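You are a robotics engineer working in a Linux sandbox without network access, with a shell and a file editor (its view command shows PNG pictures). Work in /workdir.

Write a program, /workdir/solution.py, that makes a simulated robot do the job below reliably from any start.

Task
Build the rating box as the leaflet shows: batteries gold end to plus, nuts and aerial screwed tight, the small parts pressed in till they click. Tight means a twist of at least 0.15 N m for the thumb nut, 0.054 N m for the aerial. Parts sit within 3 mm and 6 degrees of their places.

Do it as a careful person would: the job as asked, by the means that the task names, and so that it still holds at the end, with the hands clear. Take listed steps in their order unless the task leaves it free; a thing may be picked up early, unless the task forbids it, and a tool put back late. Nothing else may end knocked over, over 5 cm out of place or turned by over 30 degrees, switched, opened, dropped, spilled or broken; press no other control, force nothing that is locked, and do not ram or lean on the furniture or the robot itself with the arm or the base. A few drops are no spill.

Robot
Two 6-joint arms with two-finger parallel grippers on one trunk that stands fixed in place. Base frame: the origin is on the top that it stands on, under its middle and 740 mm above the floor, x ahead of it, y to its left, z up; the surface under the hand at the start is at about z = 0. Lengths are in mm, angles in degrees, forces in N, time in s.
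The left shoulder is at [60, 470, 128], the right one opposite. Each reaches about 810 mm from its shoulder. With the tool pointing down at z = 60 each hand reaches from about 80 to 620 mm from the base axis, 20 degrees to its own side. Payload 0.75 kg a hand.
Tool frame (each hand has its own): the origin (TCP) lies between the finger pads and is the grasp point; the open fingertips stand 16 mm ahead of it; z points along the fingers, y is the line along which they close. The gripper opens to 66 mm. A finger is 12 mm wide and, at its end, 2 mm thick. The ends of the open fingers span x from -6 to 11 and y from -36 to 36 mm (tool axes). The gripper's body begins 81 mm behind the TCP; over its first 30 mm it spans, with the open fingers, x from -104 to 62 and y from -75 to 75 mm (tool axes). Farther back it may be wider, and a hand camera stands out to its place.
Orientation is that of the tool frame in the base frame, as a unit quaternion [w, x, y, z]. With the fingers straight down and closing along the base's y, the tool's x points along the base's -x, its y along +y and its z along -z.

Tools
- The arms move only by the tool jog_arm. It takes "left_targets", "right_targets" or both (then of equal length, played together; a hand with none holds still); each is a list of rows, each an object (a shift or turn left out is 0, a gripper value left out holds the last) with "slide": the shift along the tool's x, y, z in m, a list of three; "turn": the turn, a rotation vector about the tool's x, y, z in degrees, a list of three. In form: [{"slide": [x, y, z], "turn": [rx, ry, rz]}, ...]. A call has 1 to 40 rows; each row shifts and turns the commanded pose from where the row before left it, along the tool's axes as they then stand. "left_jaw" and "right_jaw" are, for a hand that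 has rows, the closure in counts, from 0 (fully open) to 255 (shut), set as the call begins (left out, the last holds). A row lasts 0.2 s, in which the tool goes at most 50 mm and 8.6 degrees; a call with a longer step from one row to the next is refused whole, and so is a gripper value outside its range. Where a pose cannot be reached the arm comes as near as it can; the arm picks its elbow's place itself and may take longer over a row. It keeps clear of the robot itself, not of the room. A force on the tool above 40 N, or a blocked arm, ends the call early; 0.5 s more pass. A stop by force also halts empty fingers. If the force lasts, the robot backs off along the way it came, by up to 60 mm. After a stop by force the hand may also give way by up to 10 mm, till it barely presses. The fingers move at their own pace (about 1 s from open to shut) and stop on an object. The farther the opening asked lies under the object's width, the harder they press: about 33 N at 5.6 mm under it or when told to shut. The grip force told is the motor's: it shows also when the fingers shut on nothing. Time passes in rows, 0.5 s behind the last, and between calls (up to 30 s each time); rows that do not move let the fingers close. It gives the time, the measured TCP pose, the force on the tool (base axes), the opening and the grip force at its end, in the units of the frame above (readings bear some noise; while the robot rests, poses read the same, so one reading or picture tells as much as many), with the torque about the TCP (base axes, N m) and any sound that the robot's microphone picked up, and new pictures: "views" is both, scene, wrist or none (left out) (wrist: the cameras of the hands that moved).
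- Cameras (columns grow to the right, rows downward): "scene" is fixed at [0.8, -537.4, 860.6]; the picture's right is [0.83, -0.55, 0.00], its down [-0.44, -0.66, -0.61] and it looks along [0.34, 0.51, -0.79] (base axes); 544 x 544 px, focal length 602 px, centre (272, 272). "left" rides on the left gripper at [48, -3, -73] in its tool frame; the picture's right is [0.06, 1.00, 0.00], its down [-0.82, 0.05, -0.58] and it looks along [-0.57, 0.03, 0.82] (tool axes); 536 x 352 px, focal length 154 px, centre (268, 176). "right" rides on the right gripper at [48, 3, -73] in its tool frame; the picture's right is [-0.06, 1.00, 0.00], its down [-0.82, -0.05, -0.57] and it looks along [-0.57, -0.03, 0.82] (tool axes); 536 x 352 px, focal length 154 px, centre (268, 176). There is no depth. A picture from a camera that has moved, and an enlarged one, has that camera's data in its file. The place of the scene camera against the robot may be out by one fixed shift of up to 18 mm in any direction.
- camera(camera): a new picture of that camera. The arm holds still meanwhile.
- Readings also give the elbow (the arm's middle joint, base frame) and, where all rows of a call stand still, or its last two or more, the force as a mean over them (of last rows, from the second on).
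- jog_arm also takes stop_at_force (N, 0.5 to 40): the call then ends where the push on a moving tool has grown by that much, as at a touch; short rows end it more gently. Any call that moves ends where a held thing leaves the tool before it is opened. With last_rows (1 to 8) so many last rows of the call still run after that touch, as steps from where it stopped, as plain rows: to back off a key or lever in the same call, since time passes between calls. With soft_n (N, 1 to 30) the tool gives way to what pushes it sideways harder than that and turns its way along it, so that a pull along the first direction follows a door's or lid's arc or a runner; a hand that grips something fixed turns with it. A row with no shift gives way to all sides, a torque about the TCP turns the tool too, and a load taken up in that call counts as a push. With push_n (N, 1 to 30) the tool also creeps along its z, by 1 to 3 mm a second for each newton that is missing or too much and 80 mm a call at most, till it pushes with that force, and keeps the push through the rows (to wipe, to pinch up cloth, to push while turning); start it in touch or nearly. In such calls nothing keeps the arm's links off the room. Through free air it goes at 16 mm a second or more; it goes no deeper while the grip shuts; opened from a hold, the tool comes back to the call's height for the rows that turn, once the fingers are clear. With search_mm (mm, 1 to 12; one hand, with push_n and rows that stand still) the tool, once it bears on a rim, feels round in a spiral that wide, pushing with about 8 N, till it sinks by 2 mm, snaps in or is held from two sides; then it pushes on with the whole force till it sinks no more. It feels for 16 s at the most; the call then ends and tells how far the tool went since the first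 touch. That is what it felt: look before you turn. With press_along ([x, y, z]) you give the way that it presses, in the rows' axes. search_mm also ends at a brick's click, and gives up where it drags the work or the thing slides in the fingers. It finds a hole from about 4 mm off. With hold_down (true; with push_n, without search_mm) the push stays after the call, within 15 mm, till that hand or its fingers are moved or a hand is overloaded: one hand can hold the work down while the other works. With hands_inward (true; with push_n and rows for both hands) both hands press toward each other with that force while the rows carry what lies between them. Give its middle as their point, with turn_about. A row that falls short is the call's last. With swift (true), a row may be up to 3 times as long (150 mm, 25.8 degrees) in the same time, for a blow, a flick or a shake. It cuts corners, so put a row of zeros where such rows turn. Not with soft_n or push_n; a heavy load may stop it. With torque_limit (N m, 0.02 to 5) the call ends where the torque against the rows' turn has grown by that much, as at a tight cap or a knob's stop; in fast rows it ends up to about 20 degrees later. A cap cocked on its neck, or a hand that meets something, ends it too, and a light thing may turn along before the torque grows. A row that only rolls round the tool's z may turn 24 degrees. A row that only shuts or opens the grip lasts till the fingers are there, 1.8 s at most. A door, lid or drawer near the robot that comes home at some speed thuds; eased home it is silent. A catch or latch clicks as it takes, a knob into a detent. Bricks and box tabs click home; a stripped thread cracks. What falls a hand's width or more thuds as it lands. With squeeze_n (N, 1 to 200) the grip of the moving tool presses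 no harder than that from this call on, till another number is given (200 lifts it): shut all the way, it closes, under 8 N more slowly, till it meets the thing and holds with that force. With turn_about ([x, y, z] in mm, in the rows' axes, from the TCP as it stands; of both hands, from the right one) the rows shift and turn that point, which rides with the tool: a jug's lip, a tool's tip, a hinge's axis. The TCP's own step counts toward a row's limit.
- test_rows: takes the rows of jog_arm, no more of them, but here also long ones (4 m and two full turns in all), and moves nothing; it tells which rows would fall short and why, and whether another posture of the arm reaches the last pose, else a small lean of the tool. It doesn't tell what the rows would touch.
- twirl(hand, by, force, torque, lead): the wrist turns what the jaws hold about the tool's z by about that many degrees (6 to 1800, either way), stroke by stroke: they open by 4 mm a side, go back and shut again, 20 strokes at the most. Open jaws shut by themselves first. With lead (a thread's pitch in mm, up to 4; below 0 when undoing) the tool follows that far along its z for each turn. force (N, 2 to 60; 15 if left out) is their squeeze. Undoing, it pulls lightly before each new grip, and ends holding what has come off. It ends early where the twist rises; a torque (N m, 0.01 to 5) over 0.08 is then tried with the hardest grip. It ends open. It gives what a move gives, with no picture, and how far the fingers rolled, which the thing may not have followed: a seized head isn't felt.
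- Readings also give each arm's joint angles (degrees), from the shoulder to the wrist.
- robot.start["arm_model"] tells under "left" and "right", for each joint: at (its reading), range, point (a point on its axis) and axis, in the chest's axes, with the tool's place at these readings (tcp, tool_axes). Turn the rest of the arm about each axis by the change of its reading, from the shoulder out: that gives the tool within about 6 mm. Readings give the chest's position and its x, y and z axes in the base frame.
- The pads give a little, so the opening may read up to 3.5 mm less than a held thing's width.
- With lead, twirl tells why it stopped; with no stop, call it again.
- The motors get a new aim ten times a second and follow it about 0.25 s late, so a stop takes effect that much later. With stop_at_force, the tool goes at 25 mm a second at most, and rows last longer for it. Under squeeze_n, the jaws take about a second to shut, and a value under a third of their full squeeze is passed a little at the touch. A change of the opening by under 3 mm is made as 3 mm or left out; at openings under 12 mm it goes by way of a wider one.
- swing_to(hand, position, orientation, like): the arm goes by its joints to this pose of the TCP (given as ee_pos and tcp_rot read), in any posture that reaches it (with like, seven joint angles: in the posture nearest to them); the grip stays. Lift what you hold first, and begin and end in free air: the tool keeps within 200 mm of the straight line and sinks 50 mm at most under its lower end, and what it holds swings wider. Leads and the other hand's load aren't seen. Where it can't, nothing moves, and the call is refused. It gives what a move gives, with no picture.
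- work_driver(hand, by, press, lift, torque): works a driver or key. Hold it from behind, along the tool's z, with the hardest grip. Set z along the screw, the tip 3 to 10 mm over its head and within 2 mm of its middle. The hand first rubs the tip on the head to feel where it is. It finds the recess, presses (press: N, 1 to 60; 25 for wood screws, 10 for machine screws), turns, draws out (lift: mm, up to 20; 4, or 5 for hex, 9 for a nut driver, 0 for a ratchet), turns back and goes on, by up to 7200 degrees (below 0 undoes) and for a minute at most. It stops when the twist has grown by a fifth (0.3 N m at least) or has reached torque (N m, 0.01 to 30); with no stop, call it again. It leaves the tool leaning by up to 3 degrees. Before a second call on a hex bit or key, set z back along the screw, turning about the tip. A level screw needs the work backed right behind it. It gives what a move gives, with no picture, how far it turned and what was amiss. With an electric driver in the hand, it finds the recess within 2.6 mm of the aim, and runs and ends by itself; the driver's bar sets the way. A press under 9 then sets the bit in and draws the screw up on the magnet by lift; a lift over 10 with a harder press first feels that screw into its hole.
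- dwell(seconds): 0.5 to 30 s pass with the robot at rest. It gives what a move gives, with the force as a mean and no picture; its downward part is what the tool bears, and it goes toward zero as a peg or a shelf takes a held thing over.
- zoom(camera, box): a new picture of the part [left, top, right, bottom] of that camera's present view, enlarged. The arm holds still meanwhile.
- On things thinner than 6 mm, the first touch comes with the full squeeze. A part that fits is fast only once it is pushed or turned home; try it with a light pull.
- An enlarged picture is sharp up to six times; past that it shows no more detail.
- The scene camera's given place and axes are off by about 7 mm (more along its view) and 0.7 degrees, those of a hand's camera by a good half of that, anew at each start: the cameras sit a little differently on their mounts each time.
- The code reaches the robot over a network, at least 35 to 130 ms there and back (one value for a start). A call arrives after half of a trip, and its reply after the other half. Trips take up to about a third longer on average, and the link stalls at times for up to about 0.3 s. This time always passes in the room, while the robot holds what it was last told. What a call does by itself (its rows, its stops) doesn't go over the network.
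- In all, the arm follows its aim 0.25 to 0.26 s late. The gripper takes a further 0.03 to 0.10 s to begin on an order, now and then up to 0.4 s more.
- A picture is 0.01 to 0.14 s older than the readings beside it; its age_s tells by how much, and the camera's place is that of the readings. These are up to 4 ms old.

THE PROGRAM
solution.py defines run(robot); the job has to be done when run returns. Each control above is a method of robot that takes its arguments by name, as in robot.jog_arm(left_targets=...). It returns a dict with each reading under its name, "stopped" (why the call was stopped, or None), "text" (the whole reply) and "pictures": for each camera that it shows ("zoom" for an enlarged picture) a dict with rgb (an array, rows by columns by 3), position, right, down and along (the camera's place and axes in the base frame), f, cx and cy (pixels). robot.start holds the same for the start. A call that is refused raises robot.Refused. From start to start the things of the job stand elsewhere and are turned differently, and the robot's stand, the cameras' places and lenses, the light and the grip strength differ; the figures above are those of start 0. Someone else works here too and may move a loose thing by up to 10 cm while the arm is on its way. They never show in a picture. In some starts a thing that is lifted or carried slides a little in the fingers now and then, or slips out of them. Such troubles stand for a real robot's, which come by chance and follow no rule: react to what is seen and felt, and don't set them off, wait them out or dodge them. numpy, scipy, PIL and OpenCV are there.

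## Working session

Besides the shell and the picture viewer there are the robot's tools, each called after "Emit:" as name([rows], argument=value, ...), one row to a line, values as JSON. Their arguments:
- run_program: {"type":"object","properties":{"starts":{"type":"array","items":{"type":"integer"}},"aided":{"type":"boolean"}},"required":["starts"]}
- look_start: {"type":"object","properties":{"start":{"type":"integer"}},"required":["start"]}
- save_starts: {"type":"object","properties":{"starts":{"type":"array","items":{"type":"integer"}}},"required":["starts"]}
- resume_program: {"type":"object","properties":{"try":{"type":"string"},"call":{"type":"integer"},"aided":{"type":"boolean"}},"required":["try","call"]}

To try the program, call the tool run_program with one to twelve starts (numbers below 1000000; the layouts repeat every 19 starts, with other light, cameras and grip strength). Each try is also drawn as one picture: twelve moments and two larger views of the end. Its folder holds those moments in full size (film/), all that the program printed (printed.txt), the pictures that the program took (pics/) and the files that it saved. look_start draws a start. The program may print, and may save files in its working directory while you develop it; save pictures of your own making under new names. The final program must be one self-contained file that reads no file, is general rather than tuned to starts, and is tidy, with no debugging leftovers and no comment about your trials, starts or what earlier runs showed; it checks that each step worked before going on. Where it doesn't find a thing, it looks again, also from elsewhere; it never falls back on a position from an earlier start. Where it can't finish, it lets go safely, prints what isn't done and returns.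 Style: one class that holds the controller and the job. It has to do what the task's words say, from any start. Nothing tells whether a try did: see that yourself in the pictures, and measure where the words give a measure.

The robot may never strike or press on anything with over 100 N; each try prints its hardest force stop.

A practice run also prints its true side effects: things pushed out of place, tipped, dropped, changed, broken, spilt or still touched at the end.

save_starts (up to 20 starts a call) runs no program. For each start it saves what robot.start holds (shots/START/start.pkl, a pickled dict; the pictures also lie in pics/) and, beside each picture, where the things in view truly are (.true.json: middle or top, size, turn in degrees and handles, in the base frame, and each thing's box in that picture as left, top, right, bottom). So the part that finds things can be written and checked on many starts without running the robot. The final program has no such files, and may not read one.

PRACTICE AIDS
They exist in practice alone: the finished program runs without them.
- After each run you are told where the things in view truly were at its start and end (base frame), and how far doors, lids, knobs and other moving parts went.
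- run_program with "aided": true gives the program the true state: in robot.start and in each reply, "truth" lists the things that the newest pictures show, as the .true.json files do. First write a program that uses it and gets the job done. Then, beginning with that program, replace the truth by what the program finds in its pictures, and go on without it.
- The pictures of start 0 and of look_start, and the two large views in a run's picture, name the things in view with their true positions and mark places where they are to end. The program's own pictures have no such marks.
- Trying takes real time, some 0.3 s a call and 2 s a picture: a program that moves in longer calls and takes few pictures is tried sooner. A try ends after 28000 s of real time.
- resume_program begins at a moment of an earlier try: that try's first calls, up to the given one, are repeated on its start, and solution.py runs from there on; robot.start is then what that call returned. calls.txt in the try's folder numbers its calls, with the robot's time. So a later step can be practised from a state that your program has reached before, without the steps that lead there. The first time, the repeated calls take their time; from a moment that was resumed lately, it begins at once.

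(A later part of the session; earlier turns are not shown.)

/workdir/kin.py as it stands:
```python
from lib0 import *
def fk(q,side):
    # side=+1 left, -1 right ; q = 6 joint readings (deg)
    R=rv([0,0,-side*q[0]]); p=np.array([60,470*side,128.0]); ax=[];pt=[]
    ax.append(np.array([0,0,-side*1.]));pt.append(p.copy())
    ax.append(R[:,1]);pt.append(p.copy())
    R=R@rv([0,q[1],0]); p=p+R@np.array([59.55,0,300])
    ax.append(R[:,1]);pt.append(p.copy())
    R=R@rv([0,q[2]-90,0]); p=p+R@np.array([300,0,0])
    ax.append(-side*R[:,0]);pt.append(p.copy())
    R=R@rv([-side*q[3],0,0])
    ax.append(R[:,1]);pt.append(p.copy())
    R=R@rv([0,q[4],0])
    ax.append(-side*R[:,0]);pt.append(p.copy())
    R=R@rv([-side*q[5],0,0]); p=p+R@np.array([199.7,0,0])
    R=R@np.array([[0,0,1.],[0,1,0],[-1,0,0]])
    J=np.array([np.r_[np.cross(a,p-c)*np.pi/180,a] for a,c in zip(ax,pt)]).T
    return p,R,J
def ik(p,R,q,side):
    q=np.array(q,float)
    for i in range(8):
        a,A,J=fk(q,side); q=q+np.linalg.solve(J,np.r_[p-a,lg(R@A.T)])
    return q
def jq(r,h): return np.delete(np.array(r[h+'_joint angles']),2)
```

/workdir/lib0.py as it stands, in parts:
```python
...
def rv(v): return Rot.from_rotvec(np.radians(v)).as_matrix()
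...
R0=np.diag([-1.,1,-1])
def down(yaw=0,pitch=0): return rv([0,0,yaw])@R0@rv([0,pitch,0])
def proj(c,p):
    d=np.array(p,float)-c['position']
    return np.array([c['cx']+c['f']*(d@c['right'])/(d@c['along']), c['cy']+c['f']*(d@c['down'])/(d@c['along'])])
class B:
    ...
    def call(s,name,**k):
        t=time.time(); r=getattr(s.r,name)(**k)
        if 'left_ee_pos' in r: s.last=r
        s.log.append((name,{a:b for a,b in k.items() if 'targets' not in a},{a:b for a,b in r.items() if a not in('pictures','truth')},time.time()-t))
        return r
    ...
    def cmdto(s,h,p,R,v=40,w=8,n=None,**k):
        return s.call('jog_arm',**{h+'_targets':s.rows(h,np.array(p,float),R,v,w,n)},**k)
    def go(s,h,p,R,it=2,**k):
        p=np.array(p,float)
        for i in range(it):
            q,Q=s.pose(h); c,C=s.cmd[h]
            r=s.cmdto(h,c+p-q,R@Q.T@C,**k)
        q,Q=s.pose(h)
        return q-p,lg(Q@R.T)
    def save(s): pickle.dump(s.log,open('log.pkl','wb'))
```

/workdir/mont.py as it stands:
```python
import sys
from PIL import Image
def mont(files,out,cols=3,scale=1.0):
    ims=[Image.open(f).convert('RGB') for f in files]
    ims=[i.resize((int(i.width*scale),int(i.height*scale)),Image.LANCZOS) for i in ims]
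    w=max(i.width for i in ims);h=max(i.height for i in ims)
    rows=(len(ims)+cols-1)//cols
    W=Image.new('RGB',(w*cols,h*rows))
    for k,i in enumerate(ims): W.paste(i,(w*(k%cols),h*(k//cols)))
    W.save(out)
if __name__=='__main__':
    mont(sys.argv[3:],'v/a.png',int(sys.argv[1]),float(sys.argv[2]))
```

Emit:
run_program(starts=[3])

```text
start 3: the program ran to its end; ended at 78 s after 92 calls; force stops 0; side effects: none; picture: runs/007_start3/film.png
truly, at the start (base frame, mm): rating box chassis middle [315.0, 88.0, 33.0], turned -88.0 degrees; circuit board middle [178.0, 341.0, 22.0], turned -75.0 degrees; rating box hood middle [408.0, -7.0, 28.0], turned -92.0 degrees; battery middle [430.0, 322.0, 15.0], turned -77.0 degrees; battery middle [479.0, 334.0, 15.0], turned -77.0 degrees; radio module middle [266.0, 311.0, 8.0], turned 0.0 degrees; buzzer middle [258.0, -146.0, 8.0], turned -137.0 degrees; thumb nut middle [310.0, -130.0, 9.0], turned 48.0 degrees; thumb nut middle [160.0, 122.0, 9.0], turned 67.0 degrees; red push button middle [140.0, -239.0, 12.0], turned -126.0 degrees; orange push button middle [473.0, -240.0, 12.0], turned 63.0 degrees; yellow push button middle [385.0, -293.0, 12.0], turned 105.0 degrees; green push button middle [220.0, 68.0, 12.0], turned -22.0 degrees; blue push button middle [135.0, -46.0, 12.0], turned 28.0 degrees; volume knob middle [133.0, -169.0, 9.0], turned -47.0 degrees; lamp lens middle [149.0, 61.0, 10.0], turned 150.0 degrees
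truly, at the end (base frame, mm): rating box chassis middle [315.0, 88.0, 33.0], turned -88.0 degrees; circuit board middle [178.0, 341.0, 22.0], turned -75.0 degrees; rating box hood middle [408.0, -7.0, 28.0], turned -92.0 degrees; battery middle [430.0, 322.0, 15.0], turned -77.0 degrees; battery middle [479.0, 334.0, 15.0], turned -77.0 degrees; radio module middle [266.0, 311.0, 8.0], turned 0.0 degrees; buzzer middle [258.0, -146.0, 8.0], turned -137.0 degrees; thumb nut middle [310.0, -130.0, 9.0], turned 48.0 degrees; thumb nut middle [160.0, 122.0, 9.0], turned 67.0 degrees; red push button middle [140.0, -239.0, 12.0], turned -126.0 degrees; orange push button middle [473.0, -240.0, 12.0], turned 63.0 degrees; yellow push button middle [385.0, -293.0, 12.0], turned 105.0 degrees; green push button middle [220.0, 68.0, 12.0], turned -22.0 degrees; blue push button middle [135.0, -46.0, 12.0], turned 28.0 degrees; volume knob middle [133.0, -169.0, 9.0], turned -47.0 degrees; lamp lens middle [149.0, 61.0, 10.0], turned 150.0 degrees
```

```bash
cd /workdir; d=$(ls -d runs/* | tail -1); python3 mont.py 3 1 $(ls $d/pics/*zoom*.png | head -9); cp v/a.png v/b.png;  python3 mont.py 3 1 $(ls $d/pics/*zoom*.png | tail -6) $(ls $d/pics/*right.png | tail -3)
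```

```text
(no output)
```

View /workdir/v/b.png

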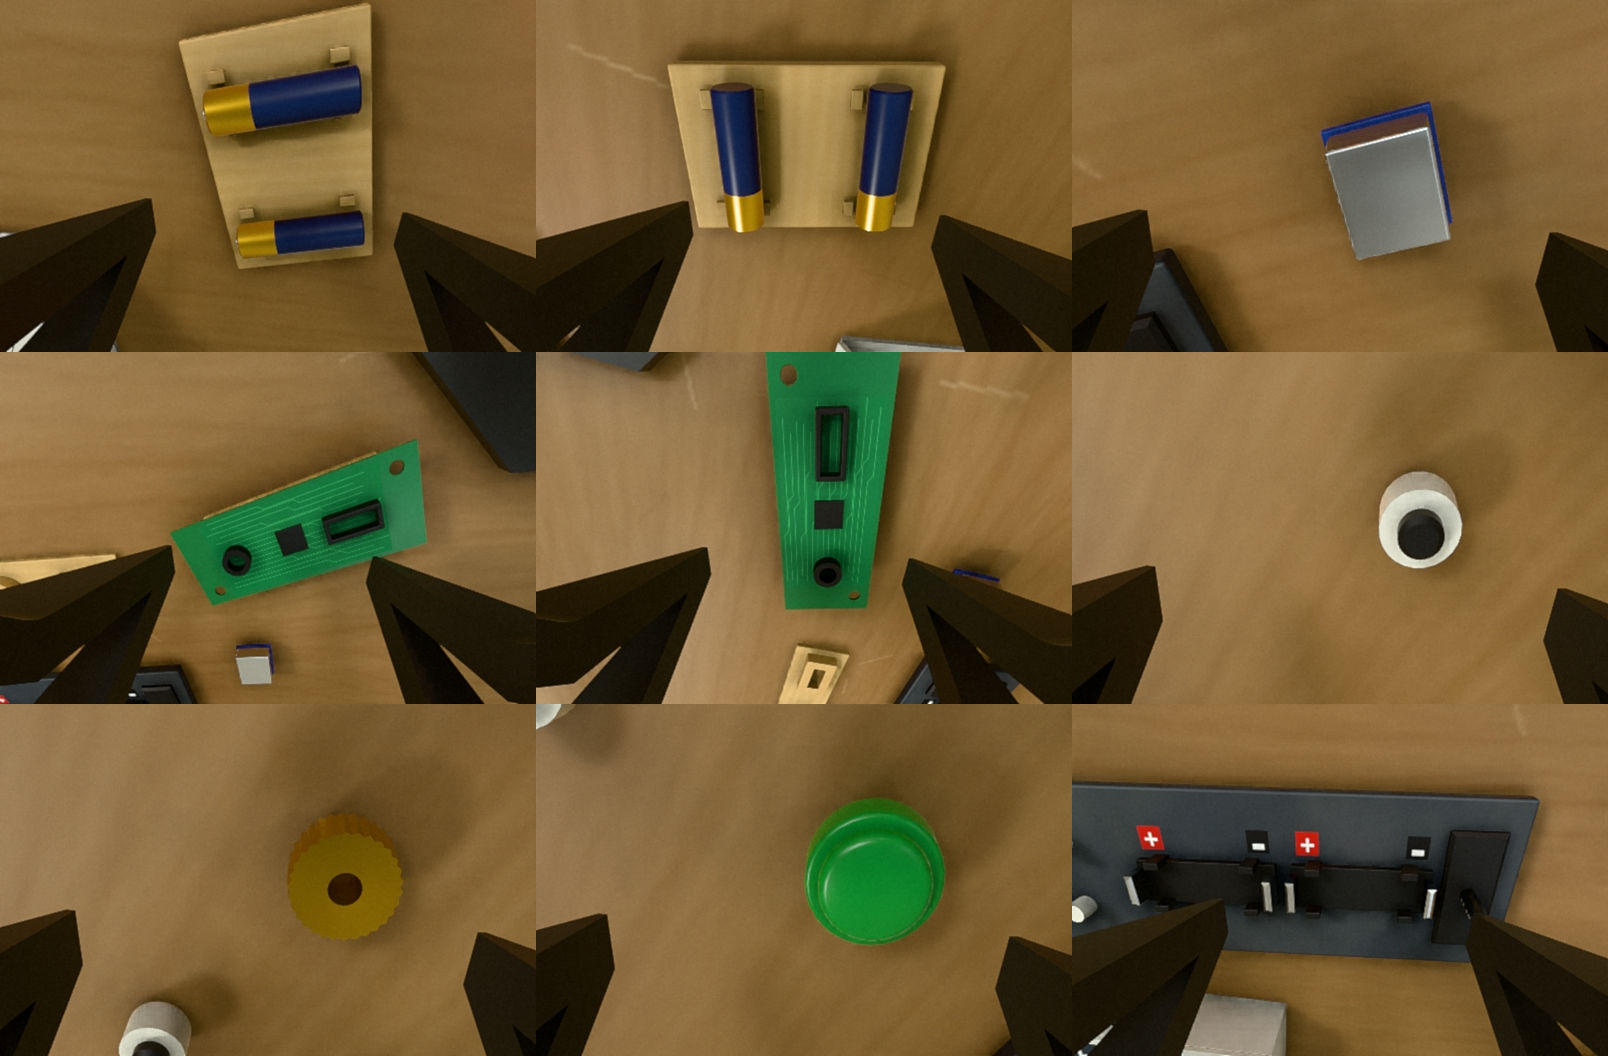

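View /workdir/v/a.png

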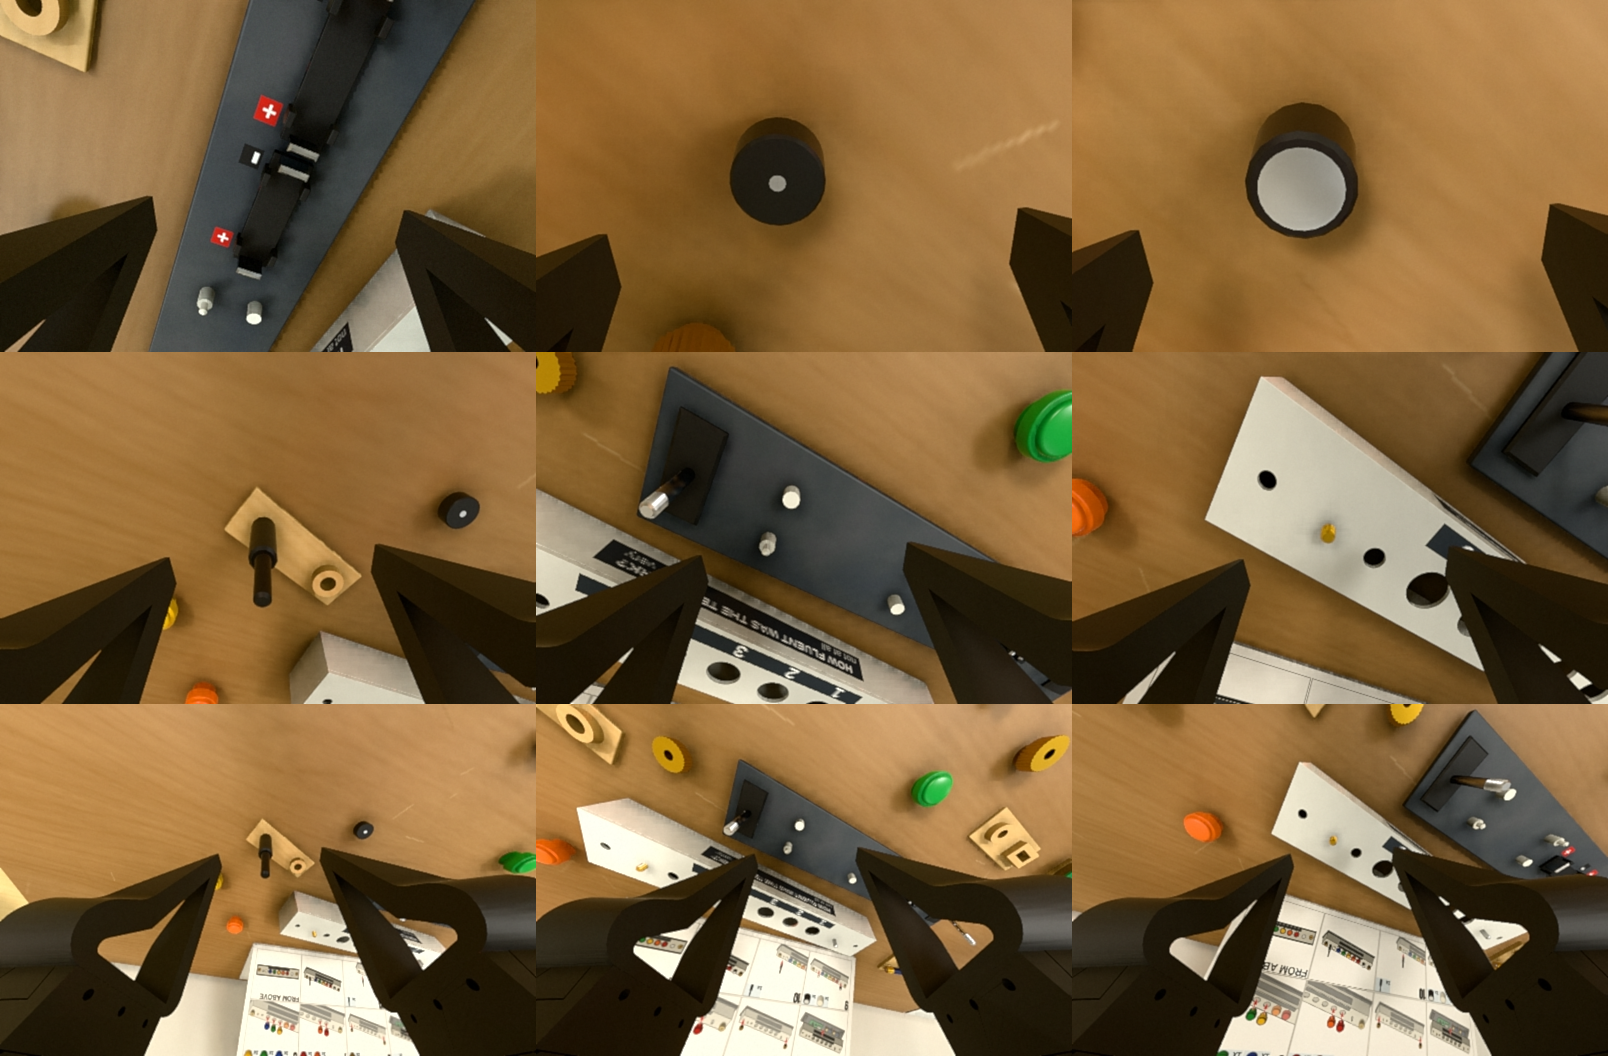

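```bash
cd /workdir; cat > dev.py <<'EOF'
from kin import *
import cv2, glob
from PIL import Image
def load(path):
    c=json.load(open(path[:-4]+'.json'))
    for k in ('position','right','down','along'): c[k]=np.array(c[k])
    c['rgb']=np.array(Image.open(path).convert('RGB')); return c
def projn(c,P):
    d=P-c['position']; z=d@c['along']
    return np.stack([c['cx']+c['f']*(d@c['right'])/z, c['cy']+c['f']*(d@c['down'])/z],-1)
def back(c,uv,z):
    d=c['along']+c['right']*(uv[0]-c['cx'])/c['f']+c['down']*(uv[1]-c['cy'])/c['f']
    return c['position']+d*(z-c['position'][2])/d[2]
EOF
python3 -c "
from dev import *
c=[load(f'runs/004_start3/pics/0{i:02d}_zoom.png') for i in (9,10,11)]
A=back(c[0],(79,287),8);B_=back(c[0],(72,452),8);C=back(c[1],(1024-544,297),8);D=back(c[1],(1023-544,462),8)
o=(A+B_+C+D)/4; ex=(C+D-A-B_); ex/=np.linalg.norm(ex); ey=np.cross([0,0,1],ex)
print(o,ex,np.linalg.norm(C-A),np.linalg.norm(A-B_))
def L(i,uv,z):
    p=back(c[i],uv,z)-o; return np.array([p@ex,p@ey])
for n,i,uv,z in [('blockA1',0,(95,311),14),('blockA2',0,(143,425),14),('stud base',0,(119,369),14),('stud top',0,(90,341),65),('m1',0,(152,362),24),('p1',0,(284,363),24),('m2',0,(305,364),24),('p2',0,(438,365),24),('plus1',0,(275,410),8),('plus2',0,(427,412),8),('min1',0,(171,408),8),('min2',0,(322,411),8),('post',0,(517,337),20),('pin',0,(516,403),22),('post',1,(863-544,405),20),('pin',1,(864-544,339),22),('studtop',1,(985-544,350),65),('blk',1,(955-544,321),14),('blk',1,(1003-544,435),14)]: print(n,L(i,uv,z))
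A=back(c[0],(324,47),45);B_=back(c[0],(309,177),45);C=back(c[2],(356,663-544),45);D=back(c[2],(347,794-544),45)
o=(A+B_+C+D)/4; ex=(C+D-A-B_); ex/=np.linalg.norm(ex); ey=np.cross([0,0,1],ex)
print(o,ex,np.linalg.norm(C-A),np.linalg.norm(A-B_))
for n,i,uv,z in [('hole',0,(352,115),45),('shaft',0,(445,108),50),('b1',1,(676-544,122),45),('b2',1,(761-544,130),45),('b3',1,(845-544,138),45),('b4',1,(930-544,145),45),('b5',1,(1014-544,153),45),('b5edge',1,(1039-544,155),45),('lens',2,(185,704-544),45),('aer',2,(244,706-544),50),('hole',2,(315,725-544),45),('lab',1,(630-544,159),45),('lab',1,(1051-544,224),45)]: print(n,L(i,uv,z))
"
python3 - <<'EOF'
from PIL import Image
import glob
fs=sorted(glob.glob('/workdir/runs/007_start3/pics/*zoom*.png'))
a=Image.open(fs[8]).crop((30,100,430,250)).resize((1600,600),Image.BICUBIC).point(lambda v:int(255*(v/255)**.55))
a.save('/workdir/v/a.png')
EOF
```

```text
[299.76  80.03   8.  ] [ 0.05 -1.    0.  ] 346.64991539552483 71.57224329560555
blockA1 [-164.51   24.06]
blockA2 [-142.31  -24.83]
stud base [-153.36   -0.87]
stud top [-153.51    0.31]
m1 [-137.24    0.3 ]
p1 [-81.72   0.56]
m2 [-72.88   0.25]
p2 [-16.94   0.52]
plus1 [-87.64 -16.59]
plus2 [-22.84 -16.65]
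min1 [-131.99  -16.28]
min2 [-67.59 -16.77]
post [15.74 13.77]
pin [ 16.03 -14.9 ]
post [104.81 -14.27]
pin [104.9   13.59]
studtop [153.26   0.45]
blk [143.63  23.58]
blk [164.29 -25.28]
[394.03 -15.25  45.  ] [-0.03 -1.    0.  ] 336.16494869382024 55.891998354496785
hole [-153.37    0.  ]
shaft [-114.46    5.04]
b1 [-75.1    4.22]
b2 [-39.54   4.07]
b3 [-4.42  3.88]
b4 [31.06  4.15]
b5 [66.14  3.97]
b5edge [76.56  4.07]
lens [98.55  3.96]
aer [122.5    3.87]
hole [153.03   0.01]
lab [-92.59 -13.26]
lab [ 83.94 -24.7 ]
```

View /workdir/v/a.png

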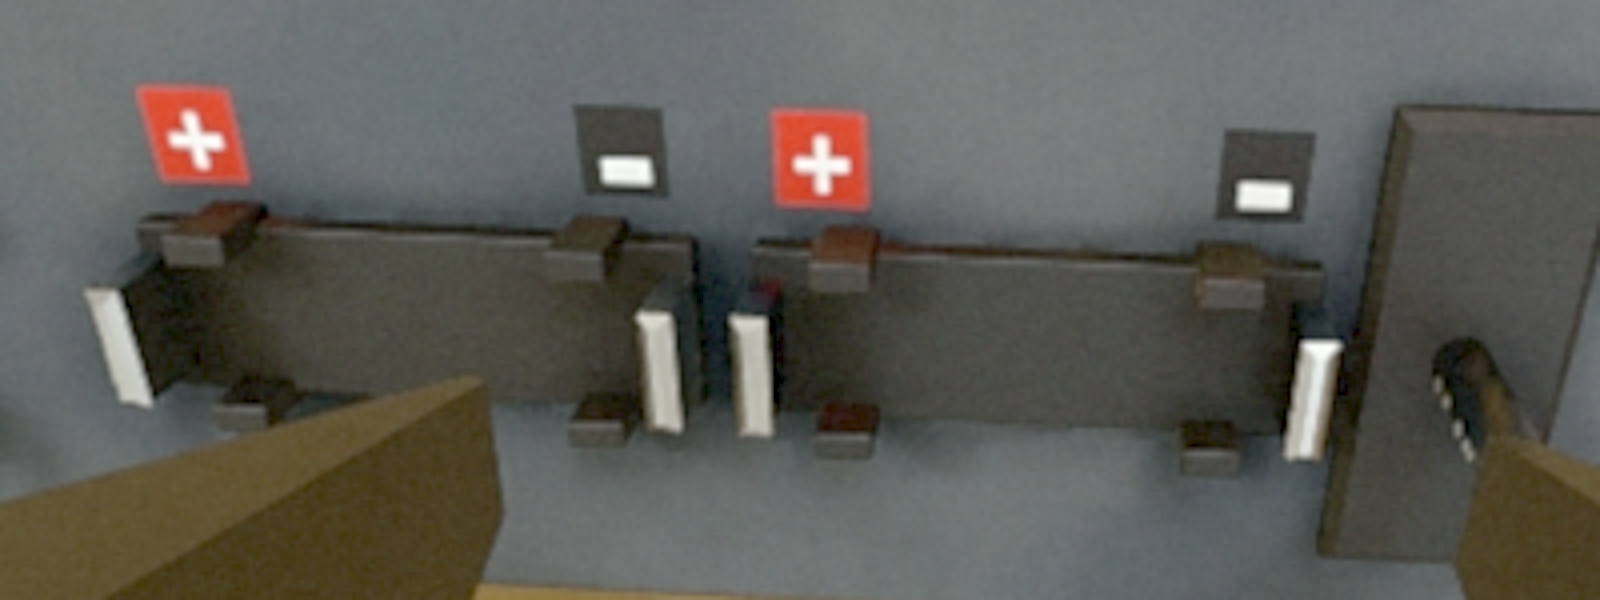

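```bash
cd /workdir; cat > fit0.py <<'EOF'
from dev import *
def T(R=np.eye(3),p=(0,0,0)):
    M=np.eye(4);M[:3,:3]=R;M[:3,3]=p;return M
def inv(M): return T(M[:3,:3].T,-M[:3,:3].T@M[:3,3])
def tf(M,P): return P@M[:3,:3].T+M[:3,3]
def camT(c):
    U,_,V=np.linalg.svd(np.array([c['right'],c['down'],c['along']]).T); return T(U@V,c['position'])
def pix(c,X): return X[...,:2]/X[...,2:]*c['f']+[c['cx']-.5,c['cy']-.5]
def box(x0,x1,y0,y1,z0,z1,e='tbv'): return ('box',np.array([x0,y0,z0],float),np.array([x1,y1,z1],float),e)
def cyl(x,y,r,z0,z1,e='tbv'): return ('cyl',np.array([x,y,z0],float),np.array([r,r,z1],float),e)
def outline(model,eye,N=None,step=3.):
    """points, tangents, ids"""
    P=[];D=[];I=[];Ns=[]
    def seg(a,b,k):
        a=np.array(a,float);b=np.array(b,float);L=np.linalg.norm(b-a)
        n=N[len(Ns)] if N else max(2,min(40,int(L/step))); Ns.append(n)
        t=(np.arange(n)+.5)/n; P.append(a+t[:,None]*(b-a));D.append(np.tile((b-a)/max(L,1e-9),(n,1)));I.append(np.full(n,k))
    for k,(kind,a,b,e) in enumerate(model):
        if kind=='box':
            c=[(a[0],a[1]),(b[0],a[1]),(b[0],b[1]),(a[0],b[1])]
            for i in range(4):
                if 't' in e: seg((*c[i],b[2]),(*c[(i+1)%4],b[2]),k)
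                if 'b' in e: seg((*c[i],a[2]),(*c[(i+1)%4],a[2]),k)
                if 'v' in e: seg((*c[i],a[2]),(*c[i],b[2]),k)
        else:
            r=b[0]; n=N[len(Ns)] if N else int(np.clip(2*np.pi*r/step*2,12,48)); Ns.append(n); t=(np.arange(n)+.5)*2*np.pi/n
            u=np.c_[np.cos(t),np.sin(t),0*t]; w=np.c_[-np.sin(t),np.cos(t),0*t]
            for f,z in (('t',b[2]),('b',a[2])):
                if f in e: P.append(u*r+[a[0],a[1],z]);D.append(w);I.append(np.full(n,k))
            if 'v' in e:
                d=eye[:2]-a[:2];L=np.linalg.norm(d);an=np.arctan2(d[1],d[0]);h=np.arccos(min(1,r/L))
                for s in (-1,1):
                    q=a[:2]+r*np.array([np.cos(an+s*h),np.sin(an+s*h)]); seg((*q,a[2]),(*q,b[2]),k)
    return np.vstack(P),np.vstack(D),np.concatenate(I),Ns
def hidden(model,P,eye,m=-0.05):
    d=eye-P; d=np.where(np.abs(d)<1e-9,1e-9,d); H=np.zeros(len(P),bool)
    for kind,a,b,e in model:
        if b[2]-a[2]<1e-6: continue
        if kind=='box':
            t0=(a-m-P)/d;t1=(b+m-P)/d; lo=np.minimum(t0,t1).max(1);hi=np.maximum(t0,t1).min(1)
        else:
            t0=(a[2]-m-P[:,2])/d[:,2];t1=(b[2]+m-P[:,2])/d[:,2]
            o=P[:,:2]-a[:2];A=(d[:,:2]**2).sum(1);Bq=(o*d[:,:2]).sum(1);Cq=(o**2).sum(1)-(b[0]+m)**2
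            disc=Bq*Bq-A*Cq; s=np.sqrt(np.maximum(disc,0))
            lo=np.maximum(np.minimum(t0,t1),(-Bq-s)/A);hi=np.where(disc>0,np.minimum(np.maximum(t0,t1),(-Bq+s)/A),-1)
        H|=(hi>np.maximum(lo,0))&(lo<1)
    return H
def feat(c):
    if 'F' not in c: c['F']=cv2.GaussianBlur(np.sqrt(c['rgb'].astype(np.float32)+4),(0,0),0.7)
    return c['F']
def edges(c,uv,n,L):
    """gradient profile along the normal"""
    s=np.arange(-L-1,L+1.01,0.5); F=feat(c); t=n[:,::-1]*[1,-1]; pr=0
    for o in (-1.5,0,1.5):
        q=(uv[:,None]+s[None,:,None]*n[:,None]+o*t[:,None]).astype(np.float32)
        pr=pr+cv2.remap(F,q[...,0],q[...,1],cv2.INTER_LINEAR,borderMode=cv2.BORDER_REPLICATE)/3
    g=np.linalg.norm(pr[:,2:]-pr[:,:-2],axis=2); return s[1:-1],g
def match(c,model,M,L,mask=None,step=3.):
    """M: object in camera frame"""
    eye=inv(M)[:3,3]; P,D,I,Ns=outline(model,eye,step=step); X=tf(M,P)
    ok=(X[:,2]>15)&~hidden(model,P,eye); X[:,2]=np.maximum(X[:,2],1)
    uv=pix(c,X); h,w=c['rgb'].shape[:2]
    ok&=(uv[:,0]>3)&(uv[:,0]<w-4)&(uv[:,1]>3)&(uv[:,1]<h-4)
    if mask is not None: ok&=~mask[np.clip(uv[:,1],0,h-1).astype(int),np.clip(uv[:,0],0,w-1).astype(int)]
    idx=np.flatnonzero(ok)
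    if len(idx)==0: return None
    t=pix(c,tf(M,P[idx]+.01*D[idx]))-uv[idx]; t/=np.linalg.norm(t,axis=1)[:,None]+1e-12; n=t[:,::-1]*[1,-1]
    s,g=edges(c,uv[idx],n,L)
    pk=(g[:,1:-1]>=g[:,:-2])&(g[:,1:-1]>g[:,2:])
    sc=np.where(pk,np.sqrt(g[:,1:-1])*np.exp(-.5*(s[1:-1]/(0.8*L))**2),0); j=sc.argmax(1)+1; r=np.arange(len(j))
    a,b,cc=g[r,j-1],g[r,j],g[r,j+1]; off=s[j]+.25*(a-cc)/np.minimum(a-2*b+cc,-1e-6)
    w=np.where(sc.max(1)>0,np.clip((b-.2)/.6,0,1),0)
    return dict(idx=idx,P=P[idx],n=n,uv=uv[idx]+np.clip(off,-L,L)[:,None]*n,w=w,I=I[idx],Ns=Ns,eye=eye)
def bump(M,x): return M@T(rv(x[3:]),x[:3])
def fit(c,items,C,Ls=(12,8,5,3,2,2),mask=None,sig=(30,30,30,6,6,6)):
    """items: [(model, world pose)], C camera pose; refines C"""
    x=np.zeros(6)
    for L in Ls:
        ms=[(match(c,m,inv(bump(C,x))@W,L,mask),W) for m,W in items]; ms=[a for a in ms if a[0]]
        if not ms: return C,0,0
        P=np.vstack([tf(W,a['P']) for a,W in ms]);n,uv,w0=[np.concatenate([a[k] for a,W in ms]) for k in('n','uv','w')]
        f=lambda x:((pix(c,tf(inv(bump(C,x)),P))-uv)*n).sum(1)
        for it in range(4):
            r=f(x);J=np.array([(f(x+e*1e-3)-r)/1e-3 for e in np.eye(6)]).T
            sc=max(.5,L/4); w=w0/(1+(r/sc)**2)/sc**2; Pr=np.diag(1/np.array(sig,float)**2)
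            x=x-np.linalg.solve(J.T@(w[:,None]*J)+Pr,J.T@(w*r)+Pr@x)
    r=f(x); return bump(C,x),np.mean((np.abs(r)<1)&(w0>0)),len(r)
def draw(c,items,C,k=2,mask=None):
    im=cv2.resize(c['rgb'],None,fx=k,fy=k,interpolation=cv2.INTER_CUBIC); im=(255*(im/255)**.7).astype(np.uint8)
    for m,W in items:
        M=inv(C)@W; eye=inv(M)[:3,3]; P,D,I,_=outline(m,eye,step=1); X=tf(M,P); ok=(X[:,2]>15)&~hidden(m,P,eye)
        for u,v in (pix(c,X[ok])+.5)*k:
            if 0<=u<im.shape[1] and 0<=v<im.shape[0]: im[int(v),int(u)]=(255,0,255); 
    return im
def show(ims,cols=2,out='v/a.png'):
    h=max(i.shape[0] for i in ims);w=max(i.shape[1] for i in ims); W=np.zeros((h*((len(ims)+cols-1)//cols),w*cols,3),np.uint8)
    for k,i in enumerate(ims): W[h*(k//cols):h*(k//cols)+i.shape[0],w*(k%cols):w*(k%cols)+i.shape[1]]=i
    Image.fromarray(W).save(out)
def place(x,y,yaw,z=0): return T(rv([0,0,yaw]),[x,y,z])
EOF
cat > solution.py <<'EOF'
import sys; sys.path.insert(0,'/workdir')
from kin import *
def run(robot):
    b=B(robot)
    for h in b.cmd: b.cmd[h][1]=R0.copy()
    b.cmdto('right',[250,-450,280],down())
    P=[]
    def shot(h,pt,z=5,full=True):
        r=b.call('camera',camera=h); c=r['pictures'][h]; P.append((h,'full',dict(b.last,pictures=None,truth=None),c))
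        if pt is None: return
        u,v=proj(c,pt); w,hh=268/z,176/z
        u=np.clip(u,w,536-w); v=np.clip(v,hh,352-hh)
        r=b.call('zoom',camera=h,box=[int(u-w),int(v-hh),int(u+w),int(v+hh)]); P.append((h,'zoom',dict(b.last,pictures=None,truth=None),r['pictures']['zoom']))
    def look(h,pt,yaw,dist,pitch=0,z=3,dx=-.57):
        R=down(yaw,pitch); p=np.array(pt)-R@(np.array([48,0,-73])+dist*np.array([dx,0,np.sqrt(1-dx*dx)]))
        print(h,p,fk(ik(p,R,jq(b.last,h),1 if h=='left' else -1),1)[0])
        q=b.cmd[h][0].copy(); q[2]=max(q[2],p[2],140)
        b.cmdto(h,q,b.cmd[h][1]); b.cmdto(h,[p[0],p[1],q[2]],R); b.cmdto(h,p,R); print(b.go(h,p,R,it=1)); shot(h,pt,z)
    h='left'
    look(h,[430,322,15],10,190,-30,z=4)   # batteries
    look(h,[266,311,8],-20,200,-35,z=6)   # radio
    look(h,[266,311,8],-100,200,-30,z=6)   # radio
    look(h,[178,341,22],-90,200,-30,z=4)
    look(h,[149,61,10],-80,220,-35,z=6)  # lens
    look(h,[160,122,9],-80,200,-35,z=6)  # nut
    look(h,[220,68,12],-60,200,-35,z=6)  # button
    look(h,[312,197,15],0,190,-25,z=4)  # holder
    look(h,[312,133,15],0,190,-25,z=4)  # holder
    look(h,[310,240,35],-20,220,-25,z=3)
    look(h,[412,107,45],-50,190,-25,z=3)
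    b.cmdto(h,[300,350,250],down())
    h='right'
    look(h,[258,-146,8],70,200,-35,z=6)
    look(h,[133,-169,9],90,200,-35,z=6)
    look(h,[300,-250,25],60,240,-30,z=4)
    look(h,[318,-10,15],30,220,-25,z=4)
    look(h,[404,-130,45],50,200,-25,z=4)
    pickle.dump(P,open('P.pkl','wb')); b.save()
EOF
```

```text
(no output)
```

Emit:
run_program(starts=[3])

```text
start 3: the program ran to its end; ended at 90 s after 98 calls; force stops 0; side effects: none; picture: runs/008_start3/film.png
truly, at the start (base frame, mm): rating box chassis middle [315.0, 88.0, 33.0], turned -88.0 degrees; circuit board middle [178.0, 341.0, 22.0], turned -75.0 degrees; rating box hood middle [408.0, -7.0, 28.0], turned -92.0 degrees; battery middle [430.0, 322.0, 15.0], turned -77.0 degrees; battery middle [479.0, 334.0, 15.0], turned -77.0 degrees; radio module middle [266.0, 311.0, 8.0], turned 0.0 degrees; buzzer middle [258.0, -146.0, 8.0], turned -137.0 degrees; thumb nut middle [310.0, -130.0, 9.0], turned 48.0 degrees; thumb nut middle [160.0, 122.0, 9.0], turned 67.0 degrees; red push button middle [140.0, -239.0, 12.0], turned -126.0 degrees; orange push button middle [473.0, -240.0, 12.0], turned 63.0 degrees; yellow push button middle [385.0, -293.0, 12.0], turned 105.0 degrees; green push button middle [220.0, 68.0, 12.0], turned -22.0 degrees; blue push button middle [135.0, -46.0, 12.0], turned 28.0 degrees; volume knob middle [133.0, -169.0, 9.0], turned -47.0 degrees; lamp lens middle [149.0, 61.0, 10.0], turned 150.0 degrees
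truly, at the end (base frame, mm): rating box chassis middle [315.0, 88.0, 33.0], turned -88.0 degrees; circuit board middle [178.0, 341.0, 22.0], turned -75.0 degrees; rating box hood middle [408.0, -7.0, 28.0], turned -92.0 degrees; battery middle [430.0, 322.0, 15.0], turned -77.0 degrees; battery middle [479.0, 334.0, 15.0], turned -77.0 degrees; radio module middle [266.0, 311.0, 8.0], turned 0.0 degrees; buzzer middle [258.0, -146.0, 8.0], turned -137.0 degrees; thumb nut middle [310.0, -130.0, 9.0], turned 48.0 degrees; thumb nut middle [115.0, 173.0, 9.0], turned 66.0 degrees; red push button middle [140.0, -239.0, 12.0], turned -126.0 degrees; orange push button middle [473.0, -240.0, 12.0], turned 63.0 degrees; yellow push button middle [385.0, -293.0, 12.0], turned 105.0 degrees; green push button middle [220.0, 68.0, 12.0], turned -22.0 degrees; blue push button middle [135.0, -46.0, 12.0], turned 28.0 degrees; volume knob middle [133.0, -169.0, 9.0], turned -47.0 degrees; lamp lens middle [149.0, 61.0, 10.0], turned 150.0 degrees
left [337.65 305.72  56.83] [337.65 305.72  56.83]
(array([ 0.75, -0.22, -1.13]), array([ 0.07,  0.12, -0.12]))
left [165.97 347.41  44.96] [165.97 347.41  44.96]
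(array([ 0.73, -0.41, 32.34]), array([-0.09, -0.64, -1.14]))
left [283.85 412.26  54.09] [  89.09  218.18 -163.66]
(array([ 1.75, -0.76,  1.41]), array([ 0.11, -0.03, -0.42]))
left [178.   443.82  68.09] [178.   443.82  68.09]
(array([ 1.5 ,  1.28, 39.71]), array([ 0.16, -0.41, -0.9 ]))
left [127.26 184.31  53.88] [  6.9  409.43 -47.34]
(array([ 0.84, -1.21,  0.82]), array([-0.18,  0.09, -0.51]))
left [141.52 226.83  45.96] [141.52 226.83  45.96]
(array([ 0.78, -1.73, -0.46]), array([-0.51, -0.2 , -0.25]))
left [166.78 160.19  48.96] [166.78 160.19  48.96]
(array([ 0.92, -1.79,  0.94]), array([-0.17, -0.1 ,  0.09]))
left [222.22 197.    64.84] [222.22 197.    64.84]
(array([ 1.98,  0.4 , -0.34]), array([ 0.09, -0.18,  0.14]))
left [222.22 133.    64.84] [222.22 133.    64.84]
(array([-2.02, -1.9 ,  0.86]), array([-0.1 , -0.18, -0.61]))
left [201.29 279.57  99.95] [201.29 279.57  99.95]
(array([1.41, 0.13, 0.15]), array([-0.67, -0.1 ,  0.04]))
left [354.29 175.77  94.84] [354.29 175.77  94.84]
(array([ 0.41, -0.37,  1.16]), array([ 0.27, -0.28, -0.37]))
right [ 221.59 -246.03   44.96] [312.61 252.24 116.98]
(array([ 0.31, -0.57, -1.26]), array([ 0.24,  0.19, -0.5 ]))
right [ 133.   -275.45   45.96] [133.   275.45  45.96]
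(array([ 2.  ,  0.45, -0.06]), array([ 0.13,  0.45, -0.62]))
right [ 230.5  -370.38   88.16] [230.5  370.38  88.16]
(array([-0.4 , -0.02, -1.36]), array([ 0.2 , -0.1 , -0.23]))
right [217.81 -67.85  79.95] [-223.81  102.2   -21.71]
(array([ 0.79,  0.45, -0.35]), array([ 0.13, -0.08,  0.05]))
right [ 340.74 -205.39   99.88] [340.74 205.39  99.88]
(array([-0.34,  0.99, -0.68]), array([-0.1 , -0.05,  0.27]))
```

```bash
cd /workdir; d=$(ls -d runs/* | tail -1); python3 mont.py 4 0.8 $(ls $d/pics/*zoom*.png | head -16)
```

```text
(no output)
```

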